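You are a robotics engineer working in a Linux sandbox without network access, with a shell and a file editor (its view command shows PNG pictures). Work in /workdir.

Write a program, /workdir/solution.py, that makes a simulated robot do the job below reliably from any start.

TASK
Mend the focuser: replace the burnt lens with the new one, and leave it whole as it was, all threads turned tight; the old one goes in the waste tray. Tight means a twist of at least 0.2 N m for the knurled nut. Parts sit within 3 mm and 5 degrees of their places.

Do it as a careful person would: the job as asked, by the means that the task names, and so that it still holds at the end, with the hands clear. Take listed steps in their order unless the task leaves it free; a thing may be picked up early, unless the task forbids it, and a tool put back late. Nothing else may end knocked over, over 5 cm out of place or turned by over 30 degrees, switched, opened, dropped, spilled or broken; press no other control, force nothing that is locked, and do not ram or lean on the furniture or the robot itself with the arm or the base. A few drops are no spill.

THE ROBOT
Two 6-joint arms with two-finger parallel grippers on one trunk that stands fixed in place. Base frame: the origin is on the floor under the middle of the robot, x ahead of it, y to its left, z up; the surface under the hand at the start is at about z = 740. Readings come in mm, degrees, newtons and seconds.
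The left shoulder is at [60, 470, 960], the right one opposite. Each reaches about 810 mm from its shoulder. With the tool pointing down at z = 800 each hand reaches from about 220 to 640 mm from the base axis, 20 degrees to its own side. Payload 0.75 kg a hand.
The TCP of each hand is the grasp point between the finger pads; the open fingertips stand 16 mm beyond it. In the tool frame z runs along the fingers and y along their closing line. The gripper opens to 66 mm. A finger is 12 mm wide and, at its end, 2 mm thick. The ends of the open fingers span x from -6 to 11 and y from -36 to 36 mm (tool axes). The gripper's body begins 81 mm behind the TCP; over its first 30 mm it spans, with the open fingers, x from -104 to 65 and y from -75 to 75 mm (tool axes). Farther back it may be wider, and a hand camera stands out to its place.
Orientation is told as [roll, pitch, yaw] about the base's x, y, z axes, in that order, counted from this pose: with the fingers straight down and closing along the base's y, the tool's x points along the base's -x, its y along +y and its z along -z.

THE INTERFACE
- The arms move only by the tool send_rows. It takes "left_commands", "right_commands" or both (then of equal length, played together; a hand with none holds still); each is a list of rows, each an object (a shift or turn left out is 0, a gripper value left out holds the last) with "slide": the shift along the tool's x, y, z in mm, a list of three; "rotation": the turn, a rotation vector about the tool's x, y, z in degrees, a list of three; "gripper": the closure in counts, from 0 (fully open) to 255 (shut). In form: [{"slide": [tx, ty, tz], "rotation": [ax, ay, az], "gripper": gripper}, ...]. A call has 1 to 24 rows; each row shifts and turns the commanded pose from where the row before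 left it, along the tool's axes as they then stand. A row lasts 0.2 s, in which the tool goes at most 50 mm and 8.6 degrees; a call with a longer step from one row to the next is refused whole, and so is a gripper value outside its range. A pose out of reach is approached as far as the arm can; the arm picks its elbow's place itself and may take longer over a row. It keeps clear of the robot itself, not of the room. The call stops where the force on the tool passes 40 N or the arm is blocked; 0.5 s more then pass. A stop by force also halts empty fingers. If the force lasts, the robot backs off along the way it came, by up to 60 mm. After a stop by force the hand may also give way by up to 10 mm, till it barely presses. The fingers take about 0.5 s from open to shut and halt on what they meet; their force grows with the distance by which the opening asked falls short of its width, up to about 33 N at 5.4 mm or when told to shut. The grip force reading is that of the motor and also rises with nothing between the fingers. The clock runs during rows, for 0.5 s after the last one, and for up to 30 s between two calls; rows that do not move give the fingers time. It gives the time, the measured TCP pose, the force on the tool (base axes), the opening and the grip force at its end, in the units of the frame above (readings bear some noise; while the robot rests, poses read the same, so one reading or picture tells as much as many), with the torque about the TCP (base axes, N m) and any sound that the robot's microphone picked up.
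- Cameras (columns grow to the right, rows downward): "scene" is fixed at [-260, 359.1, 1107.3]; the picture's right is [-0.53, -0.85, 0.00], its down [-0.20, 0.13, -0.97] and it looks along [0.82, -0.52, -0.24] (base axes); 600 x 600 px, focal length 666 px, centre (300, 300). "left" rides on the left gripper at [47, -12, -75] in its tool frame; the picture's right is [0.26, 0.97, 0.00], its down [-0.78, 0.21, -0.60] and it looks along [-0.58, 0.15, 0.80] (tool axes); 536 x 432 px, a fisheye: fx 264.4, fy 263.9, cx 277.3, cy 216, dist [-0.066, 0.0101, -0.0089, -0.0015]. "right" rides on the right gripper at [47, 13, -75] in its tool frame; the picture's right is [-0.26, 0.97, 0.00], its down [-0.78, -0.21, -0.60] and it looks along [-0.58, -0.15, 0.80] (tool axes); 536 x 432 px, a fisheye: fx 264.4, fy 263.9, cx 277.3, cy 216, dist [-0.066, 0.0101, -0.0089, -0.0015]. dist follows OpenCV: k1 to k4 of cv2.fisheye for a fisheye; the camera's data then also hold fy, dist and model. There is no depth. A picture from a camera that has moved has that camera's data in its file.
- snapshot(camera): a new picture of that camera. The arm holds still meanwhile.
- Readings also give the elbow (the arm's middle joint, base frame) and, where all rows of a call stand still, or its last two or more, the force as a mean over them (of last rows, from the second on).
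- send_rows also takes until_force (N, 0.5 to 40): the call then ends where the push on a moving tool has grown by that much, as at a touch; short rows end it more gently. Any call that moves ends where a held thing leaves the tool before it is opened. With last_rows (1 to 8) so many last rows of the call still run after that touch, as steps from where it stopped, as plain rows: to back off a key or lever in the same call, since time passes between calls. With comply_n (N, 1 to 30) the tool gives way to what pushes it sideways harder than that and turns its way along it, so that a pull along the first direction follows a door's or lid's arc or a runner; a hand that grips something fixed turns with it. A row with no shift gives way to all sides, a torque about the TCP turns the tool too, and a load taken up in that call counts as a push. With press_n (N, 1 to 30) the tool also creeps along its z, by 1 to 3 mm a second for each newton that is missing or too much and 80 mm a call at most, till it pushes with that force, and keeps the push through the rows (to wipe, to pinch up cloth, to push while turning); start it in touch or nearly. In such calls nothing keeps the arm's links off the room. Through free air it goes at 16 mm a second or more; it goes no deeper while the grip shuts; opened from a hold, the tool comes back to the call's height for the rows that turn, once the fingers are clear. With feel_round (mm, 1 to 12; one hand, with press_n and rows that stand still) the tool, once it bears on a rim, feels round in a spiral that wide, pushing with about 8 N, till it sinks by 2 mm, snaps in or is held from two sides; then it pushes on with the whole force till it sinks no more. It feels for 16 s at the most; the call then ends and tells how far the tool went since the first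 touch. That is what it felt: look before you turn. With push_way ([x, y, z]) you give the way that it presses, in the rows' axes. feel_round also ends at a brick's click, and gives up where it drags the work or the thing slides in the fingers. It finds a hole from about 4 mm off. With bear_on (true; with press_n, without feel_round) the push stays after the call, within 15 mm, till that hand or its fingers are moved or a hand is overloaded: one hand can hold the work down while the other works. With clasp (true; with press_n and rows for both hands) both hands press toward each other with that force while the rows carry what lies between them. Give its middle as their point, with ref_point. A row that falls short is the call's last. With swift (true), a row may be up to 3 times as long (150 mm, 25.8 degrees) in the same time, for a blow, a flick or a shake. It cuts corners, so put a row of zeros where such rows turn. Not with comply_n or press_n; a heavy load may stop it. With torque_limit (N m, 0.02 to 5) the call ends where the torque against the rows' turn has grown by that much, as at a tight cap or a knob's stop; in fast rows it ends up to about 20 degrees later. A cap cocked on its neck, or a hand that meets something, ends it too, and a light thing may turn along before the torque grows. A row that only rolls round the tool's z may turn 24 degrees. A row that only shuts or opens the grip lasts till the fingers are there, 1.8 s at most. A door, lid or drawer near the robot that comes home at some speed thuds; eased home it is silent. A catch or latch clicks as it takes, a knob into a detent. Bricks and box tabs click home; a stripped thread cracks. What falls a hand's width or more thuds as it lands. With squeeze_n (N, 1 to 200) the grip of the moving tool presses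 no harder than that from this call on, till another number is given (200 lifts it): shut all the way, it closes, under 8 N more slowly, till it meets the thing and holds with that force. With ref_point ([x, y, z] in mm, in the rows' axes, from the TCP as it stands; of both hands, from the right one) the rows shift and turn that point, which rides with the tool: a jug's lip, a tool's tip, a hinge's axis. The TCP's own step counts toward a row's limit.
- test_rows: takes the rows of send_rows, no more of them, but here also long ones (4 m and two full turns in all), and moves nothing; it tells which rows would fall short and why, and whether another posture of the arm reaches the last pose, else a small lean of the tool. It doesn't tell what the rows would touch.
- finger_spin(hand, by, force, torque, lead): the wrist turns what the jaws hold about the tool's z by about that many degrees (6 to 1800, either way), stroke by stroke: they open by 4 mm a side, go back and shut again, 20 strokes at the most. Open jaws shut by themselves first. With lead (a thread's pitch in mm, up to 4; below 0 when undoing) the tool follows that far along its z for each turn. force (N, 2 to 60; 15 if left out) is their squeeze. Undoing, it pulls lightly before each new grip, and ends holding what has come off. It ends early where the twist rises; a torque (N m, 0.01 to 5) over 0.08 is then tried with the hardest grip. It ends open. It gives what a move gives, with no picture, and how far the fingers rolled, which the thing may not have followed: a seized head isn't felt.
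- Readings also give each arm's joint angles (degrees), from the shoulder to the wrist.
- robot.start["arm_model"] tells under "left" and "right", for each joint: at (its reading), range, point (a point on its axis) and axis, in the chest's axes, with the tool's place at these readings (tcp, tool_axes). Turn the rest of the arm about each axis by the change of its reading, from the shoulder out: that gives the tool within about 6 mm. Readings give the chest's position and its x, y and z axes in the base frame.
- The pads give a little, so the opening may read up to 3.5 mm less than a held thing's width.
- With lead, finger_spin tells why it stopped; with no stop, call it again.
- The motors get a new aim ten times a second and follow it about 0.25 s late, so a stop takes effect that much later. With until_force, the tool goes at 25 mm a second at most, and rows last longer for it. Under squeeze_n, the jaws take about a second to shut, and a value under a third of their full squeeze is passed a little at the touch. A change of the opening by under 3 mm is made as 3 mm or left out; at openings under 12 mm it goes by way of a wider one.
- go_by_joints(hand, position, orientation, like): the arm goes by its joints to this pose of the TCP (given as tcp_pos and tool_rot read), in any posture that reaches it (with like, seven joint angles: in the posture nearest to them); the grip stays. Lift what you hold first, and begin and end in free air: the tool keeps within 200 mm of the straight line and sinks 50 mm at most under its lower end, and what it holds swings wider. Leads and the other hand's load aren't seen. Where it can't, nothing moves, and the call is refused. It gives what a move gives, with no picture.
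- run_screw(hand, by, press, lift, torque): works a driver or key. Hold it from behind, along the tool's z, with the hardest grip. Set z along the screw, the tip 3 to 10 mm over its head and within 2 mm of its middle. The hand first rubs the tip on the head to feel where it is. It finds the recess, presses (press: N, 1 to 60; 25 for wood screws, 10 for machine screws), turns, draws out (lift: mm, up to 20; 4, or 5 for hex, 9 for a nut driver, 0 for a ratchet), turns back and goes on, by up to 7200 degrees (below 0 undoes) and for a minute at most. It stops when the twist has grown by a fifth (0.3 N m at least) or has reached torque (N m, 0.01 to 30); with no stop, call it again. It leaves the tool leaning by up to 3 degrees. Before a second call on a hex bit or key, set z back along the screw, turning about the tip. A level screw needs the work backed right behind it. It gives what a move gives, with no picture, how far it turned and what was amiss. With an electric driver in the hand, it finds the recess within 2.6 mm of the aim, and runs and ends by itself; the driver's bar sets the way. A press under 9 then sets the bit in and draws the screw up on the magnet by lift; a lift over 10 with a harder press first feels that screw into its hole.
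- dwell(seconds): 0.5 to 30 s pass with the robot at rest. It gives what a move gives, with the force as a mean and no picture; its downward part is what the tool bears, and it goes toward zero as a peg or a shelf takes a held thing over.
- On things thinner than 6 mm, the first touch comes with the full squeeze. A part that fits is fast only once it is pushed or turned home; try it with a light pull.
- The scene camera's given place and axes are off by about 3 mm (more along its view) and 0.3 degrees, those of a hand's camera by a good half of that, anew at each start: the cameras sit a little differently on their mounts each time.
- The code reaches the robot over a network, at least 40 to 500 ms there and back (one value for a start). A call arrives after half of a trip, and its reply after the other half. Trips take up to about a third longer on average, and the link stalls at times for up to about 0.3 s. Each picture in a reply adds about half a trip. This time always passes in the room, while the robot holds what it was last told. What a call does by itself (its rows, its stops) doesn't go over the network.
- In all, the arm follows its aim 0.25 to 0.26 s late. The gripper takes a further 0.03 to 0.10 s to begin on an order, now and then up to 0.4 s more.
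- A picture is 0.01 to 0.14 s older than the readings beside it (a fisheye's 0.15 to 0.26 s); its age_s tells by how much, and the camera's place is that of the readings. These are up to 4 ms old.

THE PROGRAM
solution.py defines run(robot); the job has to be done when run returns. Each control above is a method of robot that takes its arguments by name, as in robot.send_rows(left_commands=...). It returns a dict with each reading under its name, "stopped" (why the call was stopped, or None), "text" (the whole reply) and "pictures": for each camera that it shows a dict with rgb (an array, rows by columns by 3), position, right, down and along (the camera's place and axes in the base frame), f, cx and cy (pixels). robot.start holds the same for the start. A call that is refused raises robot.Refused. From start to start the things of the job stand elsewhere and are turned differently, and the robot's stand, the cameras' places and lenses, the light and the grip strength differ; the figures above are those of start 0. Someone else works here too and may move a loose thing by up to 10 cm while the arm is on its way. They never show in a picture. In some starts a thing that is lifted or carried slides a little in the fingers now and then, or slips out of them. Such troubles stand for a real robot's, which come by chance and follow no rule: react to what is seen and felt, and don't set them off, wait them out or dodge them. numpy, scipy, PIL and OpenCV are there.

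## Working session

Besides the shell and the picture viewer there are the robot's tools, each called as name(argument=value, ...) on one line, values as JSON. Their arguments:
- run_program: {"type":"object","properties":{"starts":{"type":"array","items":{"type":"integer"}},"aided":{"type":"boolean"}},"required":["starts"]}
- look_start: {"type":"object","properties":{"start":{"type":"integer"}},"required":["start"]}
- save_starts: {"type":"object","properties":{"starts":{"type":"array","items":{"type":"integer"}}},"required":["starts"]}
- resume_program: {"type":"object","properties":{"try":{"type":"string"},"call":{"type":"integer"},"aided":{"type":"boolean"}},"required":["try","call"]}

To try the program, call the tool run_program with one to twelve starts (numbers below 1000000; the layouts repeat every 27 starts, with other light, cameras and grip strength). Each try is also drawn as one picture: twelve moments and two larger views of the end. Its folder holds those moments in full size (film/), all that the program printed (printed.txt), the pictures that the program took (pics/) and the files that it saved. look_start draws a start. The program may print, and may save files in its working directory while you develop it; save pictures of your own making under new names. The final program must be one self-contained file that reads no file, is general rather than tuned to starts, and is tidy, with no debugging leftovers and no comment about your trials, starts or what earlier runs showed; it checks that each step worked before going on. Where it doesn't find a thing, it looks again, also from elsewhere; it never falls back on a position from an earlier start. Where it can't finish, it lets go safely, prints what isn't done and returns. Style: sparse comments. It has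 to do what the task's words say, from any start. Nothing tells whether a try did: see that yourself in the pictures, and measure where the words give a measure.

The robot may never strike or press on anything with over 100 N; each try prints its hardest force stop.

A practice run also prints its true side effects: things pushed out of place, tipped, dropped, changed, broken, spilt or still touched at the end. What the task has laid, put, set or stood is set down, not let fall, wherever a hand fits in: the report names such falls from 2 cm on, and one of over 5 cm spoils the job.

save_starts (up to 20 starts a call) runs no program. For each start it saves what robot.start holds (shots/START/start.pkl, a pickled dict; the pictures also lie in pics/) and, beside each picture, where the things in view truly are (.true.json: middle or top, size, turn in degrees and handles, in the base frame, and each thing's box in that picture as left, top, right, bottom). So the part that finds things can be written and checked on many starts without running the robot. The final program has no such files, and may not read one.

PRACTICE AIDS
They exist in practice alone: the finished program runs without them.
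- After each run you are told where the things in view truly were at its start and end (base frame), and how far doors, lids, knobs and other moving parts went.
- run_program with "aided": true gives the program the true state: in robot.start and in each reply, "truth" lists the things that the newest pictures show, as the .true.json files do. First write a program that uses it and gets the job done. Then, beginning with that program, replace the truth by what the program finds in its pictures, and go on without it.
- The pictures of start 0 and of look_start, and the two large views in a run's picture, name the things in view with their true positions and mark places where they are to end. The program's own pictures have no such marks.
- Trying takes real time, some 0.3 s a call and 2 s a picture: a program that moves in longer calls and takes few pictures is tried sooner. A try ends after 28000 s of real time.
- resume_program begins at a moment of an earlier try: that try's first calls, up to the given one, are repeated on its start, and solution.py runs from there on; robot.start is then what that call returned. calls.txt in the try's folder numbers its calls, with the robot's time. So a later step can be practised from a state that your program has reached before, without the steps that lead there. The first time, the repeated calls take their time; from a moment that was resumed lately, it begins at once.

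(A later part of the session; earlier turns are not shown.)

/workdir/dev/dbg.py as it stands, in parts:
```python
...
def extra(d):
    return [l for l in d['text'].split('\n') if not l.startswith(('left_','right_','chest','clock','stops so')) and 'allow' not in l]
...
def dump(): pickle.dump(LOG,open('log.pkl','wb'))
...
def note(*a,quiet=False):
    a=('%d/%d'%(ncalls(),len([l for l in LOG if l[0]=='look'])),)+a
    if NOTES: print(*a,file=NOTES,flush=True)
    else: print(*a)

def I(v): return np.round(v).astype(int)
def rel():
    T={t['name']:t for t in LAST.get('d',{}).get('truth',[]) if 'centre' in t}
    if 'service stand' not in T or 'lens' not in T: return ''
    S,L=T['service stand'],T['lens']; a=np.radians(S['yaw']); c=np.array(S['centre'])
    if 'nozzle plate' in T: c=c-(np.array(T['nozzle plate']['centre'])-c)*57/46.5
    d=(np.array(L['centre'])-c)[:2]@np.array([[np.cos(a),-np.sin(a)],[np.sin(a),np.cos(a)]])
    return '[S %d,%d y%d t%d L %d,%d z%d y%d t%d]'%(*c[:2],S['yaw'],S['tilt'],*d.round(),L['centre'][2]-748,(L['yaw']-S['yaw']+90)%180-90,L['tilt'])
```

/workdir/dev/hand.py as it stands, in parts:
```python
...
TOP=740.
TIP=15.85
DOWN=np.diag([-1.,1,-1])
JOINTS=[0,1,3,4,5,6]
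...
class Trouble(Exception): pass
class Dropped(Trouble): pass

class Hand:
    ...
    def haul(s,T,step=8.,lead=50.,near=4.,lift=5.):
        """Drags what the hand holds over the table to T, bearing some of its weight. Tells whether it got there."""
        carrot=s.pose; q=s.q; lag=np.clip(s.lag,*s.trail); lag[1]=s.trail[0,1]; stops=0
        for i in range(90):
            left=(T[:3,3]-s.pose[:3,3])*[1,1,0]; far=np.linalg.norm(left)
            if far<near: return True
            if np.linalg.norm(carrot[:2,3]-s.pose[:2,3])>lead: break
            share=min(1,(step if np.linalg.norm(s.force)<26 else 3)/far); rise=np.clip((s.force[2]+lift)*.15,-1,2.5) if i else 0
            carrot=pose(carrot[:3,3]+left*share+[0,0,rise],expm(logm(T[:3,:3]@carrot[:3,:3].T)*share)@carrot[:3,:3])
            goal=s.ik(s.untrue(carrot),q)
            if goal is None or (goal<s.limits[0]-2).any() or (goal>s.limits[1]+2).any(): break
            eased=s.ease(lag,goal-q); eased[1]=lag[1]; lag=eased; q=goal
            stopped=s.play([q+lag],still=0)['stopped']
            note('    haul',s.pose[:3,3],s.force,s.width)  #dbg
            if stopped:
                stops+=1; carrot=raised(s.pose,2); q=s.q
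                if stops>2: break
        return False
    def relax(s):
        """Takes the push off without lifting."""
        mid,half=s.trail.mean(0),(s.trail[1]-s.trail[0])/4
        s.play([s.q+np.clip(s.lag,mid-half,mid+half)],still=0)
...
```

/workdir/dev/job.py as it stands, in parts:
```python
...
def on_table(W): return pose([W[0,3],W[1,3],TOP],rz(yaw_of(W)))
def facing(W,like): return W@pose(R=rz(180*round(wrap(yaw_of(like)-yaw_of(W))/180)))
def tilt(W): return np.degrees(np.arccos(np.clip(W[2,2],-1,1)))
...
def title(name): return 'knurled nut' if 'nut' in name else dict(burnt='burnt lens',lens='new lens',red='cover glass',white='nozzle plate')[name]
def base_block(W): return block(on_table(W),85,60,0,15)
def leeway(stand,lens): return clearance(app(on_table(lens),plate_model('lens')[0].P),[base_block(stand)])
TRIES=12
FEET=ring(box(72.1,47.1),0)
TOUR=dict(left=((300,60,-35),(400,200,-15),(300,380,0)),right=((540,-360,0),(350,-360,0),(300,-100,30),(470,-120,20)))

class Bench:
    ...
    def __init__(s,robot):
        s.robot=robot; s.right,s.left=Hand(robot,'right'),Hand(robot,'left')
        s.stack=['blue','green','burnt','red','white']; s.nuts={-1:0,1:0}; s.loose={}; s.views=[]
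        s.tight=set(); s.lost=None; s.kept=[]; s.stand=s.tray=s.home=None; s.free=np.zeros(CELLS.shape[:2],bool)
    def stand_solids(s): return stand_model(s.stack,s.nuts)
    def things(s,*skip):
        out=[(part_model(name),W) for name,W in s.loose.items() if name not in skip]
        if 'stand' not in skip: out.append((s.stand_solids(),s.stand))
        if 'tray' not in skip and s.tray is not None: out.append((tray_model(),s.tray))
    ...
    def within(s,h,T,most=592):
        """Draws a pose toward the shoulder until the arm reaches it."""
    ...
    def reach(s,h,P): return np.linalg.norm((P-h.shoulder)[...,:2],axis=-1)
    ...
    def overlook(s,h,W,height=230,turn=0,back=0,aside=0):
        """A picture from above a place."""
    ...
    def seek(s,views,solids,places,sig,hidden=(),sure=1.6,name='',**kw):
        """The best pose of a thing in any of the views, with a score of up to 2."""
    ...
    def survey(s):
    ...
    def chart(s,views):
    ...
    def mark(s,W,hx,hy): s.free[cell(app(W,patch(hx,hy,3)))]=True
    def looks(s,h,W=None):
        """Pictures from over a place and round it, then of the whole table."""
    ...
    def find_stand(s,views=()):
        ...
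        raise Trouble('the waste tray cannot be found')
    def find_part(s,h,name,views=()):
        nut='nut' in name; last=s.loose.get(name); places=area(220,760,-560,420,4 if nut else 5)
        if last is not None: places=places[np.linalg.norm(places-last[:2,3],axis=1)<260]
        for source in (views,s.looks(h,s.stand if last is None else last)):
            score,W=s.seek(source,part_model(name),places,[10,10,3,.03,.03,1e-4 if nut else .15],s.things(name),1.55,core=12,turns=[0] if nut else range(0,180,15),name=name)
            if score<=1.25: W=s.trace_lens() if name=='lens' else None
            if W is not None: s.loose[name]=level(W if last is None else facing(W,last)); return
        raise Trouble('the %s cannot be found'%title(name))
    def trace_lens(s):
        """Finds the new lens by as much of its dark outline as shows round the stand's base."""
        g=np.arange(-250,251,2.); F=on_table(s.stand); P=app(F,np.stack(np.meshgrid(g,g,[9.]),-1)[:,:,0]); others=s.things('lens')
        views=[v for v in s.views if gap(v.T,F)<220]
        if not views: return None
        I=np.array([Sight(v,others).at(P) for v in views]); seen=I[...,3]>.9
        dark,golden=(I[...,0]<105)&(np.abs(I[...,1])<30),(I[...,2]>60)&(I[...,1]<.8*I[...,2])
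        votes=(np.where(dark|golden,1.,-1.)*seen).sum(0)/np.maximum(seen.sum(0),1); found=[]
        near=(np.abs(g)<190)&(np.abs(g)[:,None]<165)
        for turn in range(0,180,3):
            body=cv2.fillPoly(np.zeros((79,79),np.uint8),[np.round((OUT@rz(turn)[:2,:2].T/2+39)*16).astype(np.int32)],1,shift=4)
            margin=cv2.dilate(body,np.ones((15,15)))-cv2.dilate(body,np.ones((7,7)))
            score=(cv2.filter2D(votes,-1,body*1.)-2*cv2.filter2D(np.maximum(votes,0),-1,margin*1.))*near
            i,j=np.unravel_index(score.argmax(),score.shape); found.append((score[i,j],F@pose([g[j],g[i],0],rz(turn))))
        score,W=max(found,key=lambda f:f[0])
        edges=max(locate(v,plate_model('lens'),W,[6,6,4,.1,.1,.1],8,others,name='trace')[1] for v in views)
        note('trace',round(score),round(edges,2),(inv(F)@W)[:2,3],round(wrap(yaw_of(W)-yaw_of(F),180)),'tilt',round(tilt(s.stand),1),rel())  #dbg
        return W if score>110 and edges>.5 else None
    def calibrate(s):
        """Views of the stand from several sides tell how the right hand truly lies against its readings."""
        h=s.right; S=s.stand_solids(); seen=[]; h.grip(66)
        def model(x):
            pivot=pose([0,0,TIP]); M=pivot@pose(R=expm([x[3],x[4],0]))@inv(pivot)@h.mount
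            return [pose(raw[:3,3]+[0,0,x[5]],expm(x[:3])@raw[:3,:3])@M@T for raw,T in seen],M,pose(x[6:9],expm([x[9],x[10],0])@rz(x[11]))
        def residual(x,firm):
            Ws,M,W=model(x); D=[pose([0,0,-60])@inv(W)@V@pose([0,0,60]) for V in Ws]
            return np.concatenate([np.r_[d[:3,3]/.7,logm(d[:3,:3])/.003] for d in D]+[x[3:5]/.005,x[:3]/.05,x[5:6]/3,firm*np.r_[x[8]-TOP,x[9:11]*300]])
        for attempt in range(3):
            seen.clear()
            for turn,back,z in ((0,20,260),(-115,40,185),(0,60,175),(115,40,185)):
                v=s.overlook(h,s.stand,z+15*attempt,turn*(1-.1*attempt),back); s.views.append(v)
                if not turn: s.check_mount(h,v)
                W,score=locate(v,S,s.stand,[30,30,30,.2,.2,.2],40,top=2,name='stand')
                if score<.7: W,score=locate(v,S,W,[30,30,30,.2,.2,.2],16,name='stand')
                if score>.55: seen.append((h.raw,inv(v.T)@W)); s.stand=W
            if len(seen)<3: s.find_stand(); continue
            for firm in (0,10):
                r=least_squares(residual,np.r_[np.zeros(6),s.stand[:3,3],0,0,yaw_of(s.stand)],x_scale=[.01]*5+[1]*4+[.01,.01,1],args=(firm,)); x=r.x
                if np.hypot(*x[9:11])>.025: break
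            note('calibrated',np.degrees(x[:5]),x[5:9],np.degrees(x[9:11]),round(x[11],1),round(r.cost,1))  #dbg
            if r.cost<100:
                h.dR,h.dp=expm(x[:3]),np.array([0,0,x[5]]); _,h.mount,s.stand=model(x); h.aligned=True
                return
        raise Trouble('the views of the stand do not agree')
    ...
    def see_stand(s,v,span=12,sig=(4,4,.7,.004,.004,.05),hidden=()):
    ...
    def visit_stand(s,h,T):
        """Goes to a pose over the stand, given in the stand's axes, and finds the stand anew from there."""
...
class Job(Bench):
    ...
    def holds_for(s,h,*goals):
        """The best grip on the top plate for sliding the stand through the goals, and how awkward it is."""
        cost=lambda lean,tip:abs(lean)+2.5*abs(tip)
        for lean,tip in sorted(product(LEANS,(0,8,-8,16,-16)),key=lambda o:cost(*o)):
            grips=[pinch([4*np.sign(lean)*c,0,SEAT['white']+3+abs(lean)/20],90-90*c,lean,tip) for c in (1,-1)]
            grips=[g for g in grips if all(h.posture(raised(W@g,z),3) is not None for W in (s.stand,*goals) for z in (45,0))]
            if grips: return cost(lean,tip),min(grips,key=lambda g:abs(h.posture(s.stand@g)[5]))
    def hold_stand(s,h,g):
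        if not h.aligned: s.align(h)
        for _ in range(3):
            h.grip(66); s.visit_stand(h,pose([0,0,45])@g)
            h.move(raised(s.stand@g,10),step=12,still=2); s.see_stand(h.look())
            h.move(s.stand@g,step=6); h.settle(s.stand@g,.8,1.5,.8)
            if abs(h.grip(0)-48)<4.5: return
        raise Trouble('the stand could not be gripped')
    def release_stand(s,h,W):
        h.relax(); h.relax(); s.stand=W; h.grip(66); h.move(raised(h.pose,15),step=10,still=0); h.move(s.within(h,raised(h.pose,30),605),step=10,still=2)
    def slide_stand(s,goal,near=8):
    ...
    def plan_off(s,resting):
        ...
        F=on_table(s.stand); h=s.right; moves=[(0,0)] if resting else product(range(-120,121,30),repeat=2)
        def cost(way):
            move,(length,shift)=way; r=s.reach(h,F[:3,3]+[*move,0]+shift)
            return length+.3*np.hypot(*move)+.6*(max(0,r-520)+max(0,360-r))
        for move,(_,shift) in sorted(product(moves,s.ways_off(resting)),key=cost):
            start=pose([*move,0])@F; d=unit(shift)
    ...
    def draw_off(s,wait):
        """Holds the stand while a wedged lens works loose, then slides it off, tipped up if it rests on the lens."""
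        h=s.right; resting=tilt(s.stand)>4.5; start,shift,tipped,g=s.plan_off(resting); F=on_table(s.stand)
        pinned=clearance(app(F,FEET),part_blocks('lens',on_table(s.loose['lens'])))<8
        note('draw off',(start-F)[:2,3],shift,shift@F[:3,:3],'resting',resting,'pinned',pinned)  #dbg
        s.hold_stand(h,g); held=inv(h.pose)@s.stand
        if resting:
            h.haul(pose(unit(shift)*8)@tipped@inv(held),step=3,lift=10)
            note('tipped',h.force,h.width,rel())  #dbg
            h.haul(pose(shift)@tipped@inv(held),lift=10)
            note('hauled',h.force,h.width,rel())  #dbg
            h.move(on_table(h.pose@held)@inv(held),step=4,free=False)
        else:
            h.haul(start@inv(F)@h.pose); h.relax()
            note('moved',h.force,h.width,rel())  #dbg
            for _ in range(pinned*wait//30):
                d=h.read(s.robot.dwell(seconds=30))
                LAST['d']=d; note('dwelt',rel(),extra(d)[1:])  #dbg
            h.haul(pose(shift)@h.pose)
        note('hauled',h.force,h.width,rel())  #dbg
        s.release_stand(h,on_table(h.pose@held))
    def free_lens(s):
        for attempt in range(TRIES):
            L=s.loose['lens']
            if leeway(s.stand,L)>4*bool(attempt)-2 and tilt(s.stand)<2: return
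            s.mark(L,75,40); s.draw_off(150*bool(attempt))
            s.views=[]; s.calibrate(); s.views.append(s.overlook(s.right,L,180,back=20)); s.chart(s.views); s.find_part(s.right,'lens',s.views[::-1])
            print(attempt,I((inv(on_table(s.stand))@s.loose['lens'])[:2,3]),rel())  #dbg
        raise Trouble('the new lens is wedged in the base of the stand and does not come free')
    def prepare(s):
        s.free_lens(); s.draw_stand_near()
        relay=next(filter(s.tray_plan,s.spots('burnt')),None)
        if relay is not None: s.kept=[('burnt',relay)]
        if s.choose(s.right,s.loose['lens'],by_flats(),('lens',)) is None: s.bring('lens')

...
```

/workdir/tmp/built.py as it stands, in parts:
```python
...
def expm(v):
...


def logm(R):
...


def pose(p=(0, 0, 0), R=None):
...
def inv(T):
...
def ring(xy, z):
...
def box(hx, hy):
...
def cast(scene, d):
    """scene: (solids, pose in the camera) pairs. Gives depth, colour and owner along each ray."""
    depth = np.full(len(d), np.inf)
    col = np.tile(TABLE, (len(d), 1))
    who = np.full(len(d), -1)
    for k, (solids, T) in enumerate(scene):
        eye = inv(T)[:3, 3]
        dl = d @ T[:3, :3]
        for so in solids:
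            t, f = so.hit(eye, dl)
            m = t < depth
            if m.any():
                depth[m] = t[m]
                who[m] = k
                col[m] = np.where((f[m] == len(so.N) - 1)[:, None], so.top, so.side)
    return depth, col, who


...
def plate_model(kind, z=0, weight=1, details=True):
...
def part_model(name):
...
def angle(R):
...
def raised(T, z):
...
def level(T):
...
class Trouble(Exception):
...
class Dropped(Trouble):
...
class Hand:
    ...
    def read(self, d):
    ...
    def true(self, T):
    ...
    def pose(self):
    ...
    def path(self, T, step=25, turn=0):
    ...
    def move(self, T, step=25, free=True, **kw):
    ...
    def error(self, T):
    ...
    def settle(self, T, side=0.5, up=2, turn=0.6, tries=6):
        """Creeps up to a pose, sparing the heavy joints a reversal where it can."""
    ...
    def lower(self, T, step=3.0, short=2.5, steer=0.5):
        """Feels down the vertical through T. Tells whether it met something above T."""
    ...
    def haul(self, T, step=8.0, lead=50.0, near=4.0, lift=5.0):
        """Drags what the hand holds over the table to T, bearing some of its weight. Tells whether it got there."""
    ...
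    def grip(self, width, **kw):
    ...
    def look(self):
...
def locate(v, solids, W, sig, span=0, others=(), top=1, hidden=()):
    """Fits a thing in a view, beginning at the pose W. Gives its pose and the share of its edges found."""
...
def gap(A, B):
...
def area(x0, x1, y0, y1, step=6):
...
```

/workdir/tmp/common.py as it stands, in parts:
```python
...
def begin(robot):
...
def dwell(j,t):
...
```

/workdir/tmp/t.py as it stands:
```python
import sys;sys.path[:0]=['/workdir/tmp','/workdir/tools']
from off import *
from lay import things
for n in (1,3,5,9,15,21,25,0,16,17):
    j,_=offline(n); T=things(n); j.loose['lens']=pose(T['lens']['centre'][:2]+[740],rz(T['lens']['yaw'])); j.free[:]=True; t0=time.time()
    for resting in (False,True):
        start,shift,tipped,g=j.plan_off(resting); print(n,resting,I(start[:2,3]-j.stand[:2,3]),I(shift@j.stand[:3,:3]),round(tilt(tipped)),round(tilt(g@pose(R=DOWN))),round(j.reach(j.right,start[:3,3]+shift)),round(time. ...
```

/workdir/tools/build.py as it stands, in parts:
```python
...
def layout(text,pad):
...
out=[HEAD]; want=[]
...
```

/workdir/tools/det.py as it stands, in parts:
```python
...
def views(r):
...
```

View /workdir/tmp/a.png

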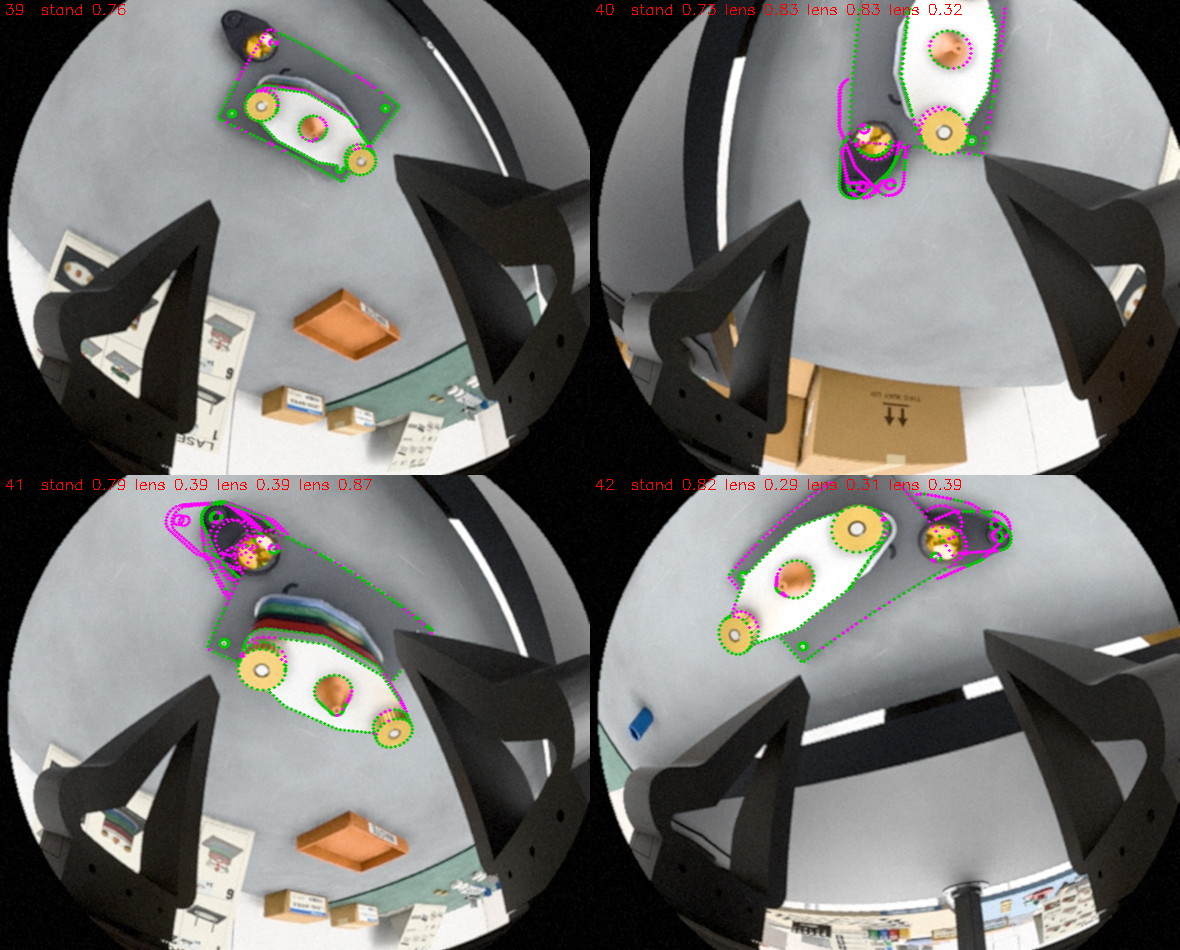

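```bash
cd /workdir; python3 - <<'EOF'
p='/workdir/dev/job.py'; t=open(p).read()
def rep(a,b):
    global t
    assert t.count(a)==1,(t.count(a),a); t=t.replace(a,b)
rep("plate_model('lens')[0].P),[base_block(stand)])","RIM),[base_block(stand)])")
rep("TRIES=12\nFEET=ring(box(72.1,47.1),0)","FEET=ring(box(72.1,47.1),0)\nRIM=plate_model('lens')[0].P")
rep("            if r.cost<100:","            if r.cost<60 and angle(expm(x[:3]))<10:")
rep("SEAT['white']+3+abs(lean)/20],90-90*c,lean,tip) for c in (1,-1)]","SEAT['white']+abs(lean)/20],90-90*c,lean,tip) for c in (1,-1)]")
rep('''            h.move(s.stand@g,step=6); h.settle(s.stand@g,.8,1.5,.8)
            if abs(h.grip(0)-48)<4.5: return
''','''            if h.lower(s.stand@g,4) and h.error(s.stand@g)[0][2]<-7: continue
            h.settle(s.stand@g,1.5,2.5,1,3)
            if abs(h.grip(0)-48)<4.5: return
''')
rep("h.move(raised(s.stand@g,10),step=12,still=2); s.see_stand(h.look())\n            if h.lower","h.move(raised(s.stand@g,18),step=12,still=2); s.see_stand(h.look()); h.settle(raised(s.stand@g,16),2,4,1.5,2)\n            if h.lower")
rep("h.grip(66); s.visit_stand(h,pose([0,0,45])@g)\n            h.move(raised(s.stand@g,18)","h.grip(66); s.visit_stand(h,pose([0,0,48])@g)\n            h.move(raised(s.stand@g,18)")
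rep("h.move(raised(h.pose,15),step=10,still=0); h.move(s.within(h,raised(h.pose,30),605),step=10,still=2)","h.move(raised(h.pose,18),step=10,still=0); h.move(s.within(h,raised(h.pose,30),605),step=10,still=2)")
rep('''        def cost(way):
            move,(length,shift)=way; r=s.reach(h,F[:3,3]+[*move,0]+shift)
            return length+.3*np.hypot(*move)+.6*(max(0,r-520)+max(0,360-r))
''','''        berth=h.shoulder+(s.home[:3,3]-h.shoulder)*min(1,465/s.reach(h,s.home[:3,3]))
        def cost(way):
            move,(length,shift)=way
            return length+.15*np.hypot(*move)+.4*gap(pose([*move,0]+shift)@F,pose(berth))
''')
rep("resting=tilt(s.stand)>4.5","resting=tilt(s.stand)>3.8")
rep('''            for _ in range(pinned*wait//30):
                d=h.read(s.robot.dwell(seconds=30))
                LAST['d']=d; note('dwelt',rel(),extra(d)[1:])  #dbg
''','''            if pinned: h.bide(wait)
''')
a=t.index("    def free_lens(s):"); b=t.index("    def prepare(s):")
t=t[:a]+'''    def review(s):
        """Finds the stand, which may lean, and the lens beside it, both in one picture."""
        h=s.right
        for turn,back in ((0,10),(-80,30),(80,30),(0,70)):
            v=s.overlook(h,s.loose['lens'],190,turn,back); s.views=[v]
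            W,score=locate(v,s.stand_solids(),s.stand,[30,30,15,.1,.1,.15],40,top=2,name='stand')
            if score>.6:
                s.stand=W
                if s.spy('lens',[v]): s.chart([v]); return
        s.find_stand(); s.calibrate(); s.find_part(h,'lens',s.views)
    def free_lens(s):
        if leeway(s.stand,s.loose['lens'])>-2 and tilt(s.stand)<2: return
        while s.waits:
            s.mark(s.loose['lens'],75,40); s.draw_off(s.waits.pop(0)); s.review()
            print(len(s.waits),I((inv(on_table(s.stand))@s.loose['lens'])[:2,3]),round(tilt(s.stand),1),rel(),LAST['d']['clock'])  #dbg
            if leeway(s.stand,s.loose['lens'])>4 and tilt(s.stand)<2:
                s.calibrate(); s.find_part(s.right,'lens',s.views[::-1]); return
        raise Hopeless('the new lens is wedged in the base of the stand and does not come free')
'''+t[b:]
a=t.index("    def find_part(s,h,name,views=()):"); b=t.index("    def trace_lens(s):")
t=t[:a]+'''    def spy(s,name,views):
        """Searches the views for a loose part. Tells whether it was found."""
        nut='nut' in name; last=s.loose.get(name); places=area(220,760,-560,420,4 if nut else 5)
        if last is not None: places=places[np.linalg.norm(places-last[:2,3],axis=1)<260]
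        score,W=s.seek(views,part_model(name),places,[10,10,3,.03,.03,1e-4 if nut else .15],s.things(name),1.55,core=12,turns=[0] if nut else range(0,180,15),name=name)
        if score<1.25: W=s.trace_lens() if name=='lens' else None
        if W is not None: s.loose[name]=level(W if last is None else facing(W,last))
        return W is not None
    def find_part(s,h,name,views=()):
        if not (views and s.spy(name,views) or s.spy(name,s.looks(h,s.loose.get(name,s.stand)))):
            raise Trouble('the %s cannot be found'%title(name))
'''+t[b:]
rep("s.tight=set(); s.lost=None;","s.waits=[60,600,600,300,300,60,60,60]; s.tight=set(); s.lost=None;")
open(p,'w').write(t)
p='/workdir/dev/hand.py'; t=open(p).read()
rep("class Dropped(Trouble): pass","class Dropped(Trouble): pass\nclass Hopeless(Trouble): pass")
rep("            if np.linalg.norm(carrot[:2,3]-s.pose[:2,3])>lead: break","            if np.linalg.norm(carrot[:2,3]-s.pose[:2,3])>lead or s.width<42: break")
rep('''    def relax(s):''','''    def bide(s,seconds):
        """Holds still until the time is up or what the hand grips gives a jolt."""
        for _ in range(seconds//30):
            before=s.pose; d=s.read(s.robot.dwell(seconds=30))
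            LAST['d']=d; note('dwelt',rel(),s.pose[:3,3]-before[:3,3],np.degrees(logm(s.pose[:3,:3]@before[:3,:3].T)),s.force,s.width,[e for e in extra(d) if 'heard' in e])  #dbg
            if np.linalg.norm(s.pose[:3,3]-before[:3,3])>JOLT: return
    def relax(s):''')
rep("TIP=15.85","TIP=15.85\nJOLT=2.5")
t=t.replace("before=s.pose; d=s.read(s.robot.dwell(seconds=30))\n            LAST['d']=d;","before=s.pose; s.read(s.robot.dwell(seconds=30))\n            d=LAST['d']=LAST['read'];").replace("        return d\n    def true(","        LAST['read']=d  #dbg\n        return d\n    def true(")
open(p,'w').write(t)
EOF
cat > solution.py <<'E'
import sys,time;sys.path[:0]=['/workdir/dev','/workdir/tmp']
import job
def tipping(robot):
    import common as c, numpy as np
    from job import pose,rz,on_table,inv,rel,expm,I
    n=c.layout(robot); j,h=c.begin(robot)
    G=pose([*{15:(450,-280),16:(410,-190),17:(430,-220)}[n],740])@pose(R=on_table(j.stand)[:3,:3])
    j.hold_stand(h,j.holds_for(h,G)[1]); held=inv(h.pose)@j.stand; h.haul(G@inv(held)); h.relax(); print('at',rel())
    for sg,deg in ((-1,17),(1,10)):
        G=on_table(h.pose@held); d=G[:3,1]*sg; pv=pose(G[:3,3]+d*50); T=pv@pose(R=expm(np.cross([0,0,1],d)*np.radians(deg)))@inv(pv)@G
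        h.haul(T@inv(held),step=3,lift=6,near=2); print('tipped',sg,I(h.force),h.width,rel()); out=[]
        for k in range(6): c.dwell(j,30); out.append(rel().split('y',1)[1].split(' ',1)[1][:-1])
        print(' | '.join(out)); h.move(G@inv(held),step=4,free=False); h.relax(); print('down',h.width,rel())
    h.grip(66)
def run(robot):
    t0=time.time()
    try:
        import common
        n=common.layout(robot)
        if n in (15,16,17): return tipping(robot)
        if n in (1,3,9): return job.run(robot)
        j=job.Job(robot); j.survey(); print('survey',job.rel()); j.free_lens(); print('free',job.rel())
    except job.Trouble as e: print('TROUBLE',e)
    finally: job.dump(); print('wall',time.strftime('%H:%M',time.gmtime(t0)),round(time.time()-t0))
E
python3 tools/build.py tmp/built.py | grep -v unread; python3 tmp/t.py 2>&1 | tail -3
```

```text
unused: ['stroke']
2008 lines
    berth=h.shoulder+(s.home[:3,3]-h.shoulder)*min(1,465/s.reach(h,s.home[:3,3]))
                      ~~~~~~^^^^^^
TypeError: 'NoneType' object is not subscriptable
```

```bash
cd /workdir; ls; wc -l dev/*.py; cat solution.py; ls runs | tail -20
```

```text
dev
old
pics
runs
shots
solution.py
start0
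tmp
tools
   41 dev/dbg.py
  204 dev/hand.py
  640 dev/job.py
   31 dev/kin.py
   85 dev/models.py
   70 dev/seek.py
  189 dev/vis.py
 1260 total
import sys,time;sys.path[:0]=['/workdir/dev','/workdir/tmp']
import job
def tipping(robot):
    import common as c, numpy as np
    from job import pose,rz,on_table,inv,rel,expm,I
    n=c.layout(robot); j,h=c.begin(robot)
    G=pose([*{15:(450,-280),16:(410,-190),17:(430,-220)}[n],740])@pose(R=on_table(j.stand)[:3,:3])
    j.hold_stand(h,j.holds_for(h,G)[1]); held=inv(h.pose)@j.stand; h.haul(G@inv(held)); h.relax(); print('at',rel())
    for sg,deg in ((-1,17),(1,10)):
        G=on_table(h.pose@held); d=G[:3,1]*sg; pv=pose(G[:3,3]+d*50); T=pv@pose(R=expm(np.cross([0,0,1],d)*np.radians(deg)))@inv(pv)@G
        h.haul(T@inv(held),step=3,lift=6,near=2); print('tipped',sg,I(h.force),h.width,rel()); out=[]
        for k in range(6): c.dwell(j,30); out.append(rel().split('y',1)[1].split(' ',1)[1][:-1])
        print(' | '.join(out)); h.move(G@inv(held),step=4,free=False); h.relax(); print('down',h.width,rel())
    h.grip(66)
def run(robot):
    t0=time.time()
    try:
        import common
        n=common.layout(robot)
        if n in (15,16,17): return tipping(robot)
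        if n in (1,3,9): return job.run(robot)
        j=job.Job(robot); j.survey(); print('survey',job.rel()); j.free_lens(); print('free',job.rel())
    except job.Trouble as e: print('TROUBLE',e)
    finally: job.dump(); print('wall',time.strftime('%H:%M',time.gmtime(t0)),round(time.time()-t0))
044_start21
044_start25
044_start5
045_start1
045_start15
045_start16
045_start17
045_start3
045_start9
046_start110
047_start1
047_start25
047_start3
047_start9
048_start0
048_start15
048_start16
048_start17
048_start21
048_start5
```

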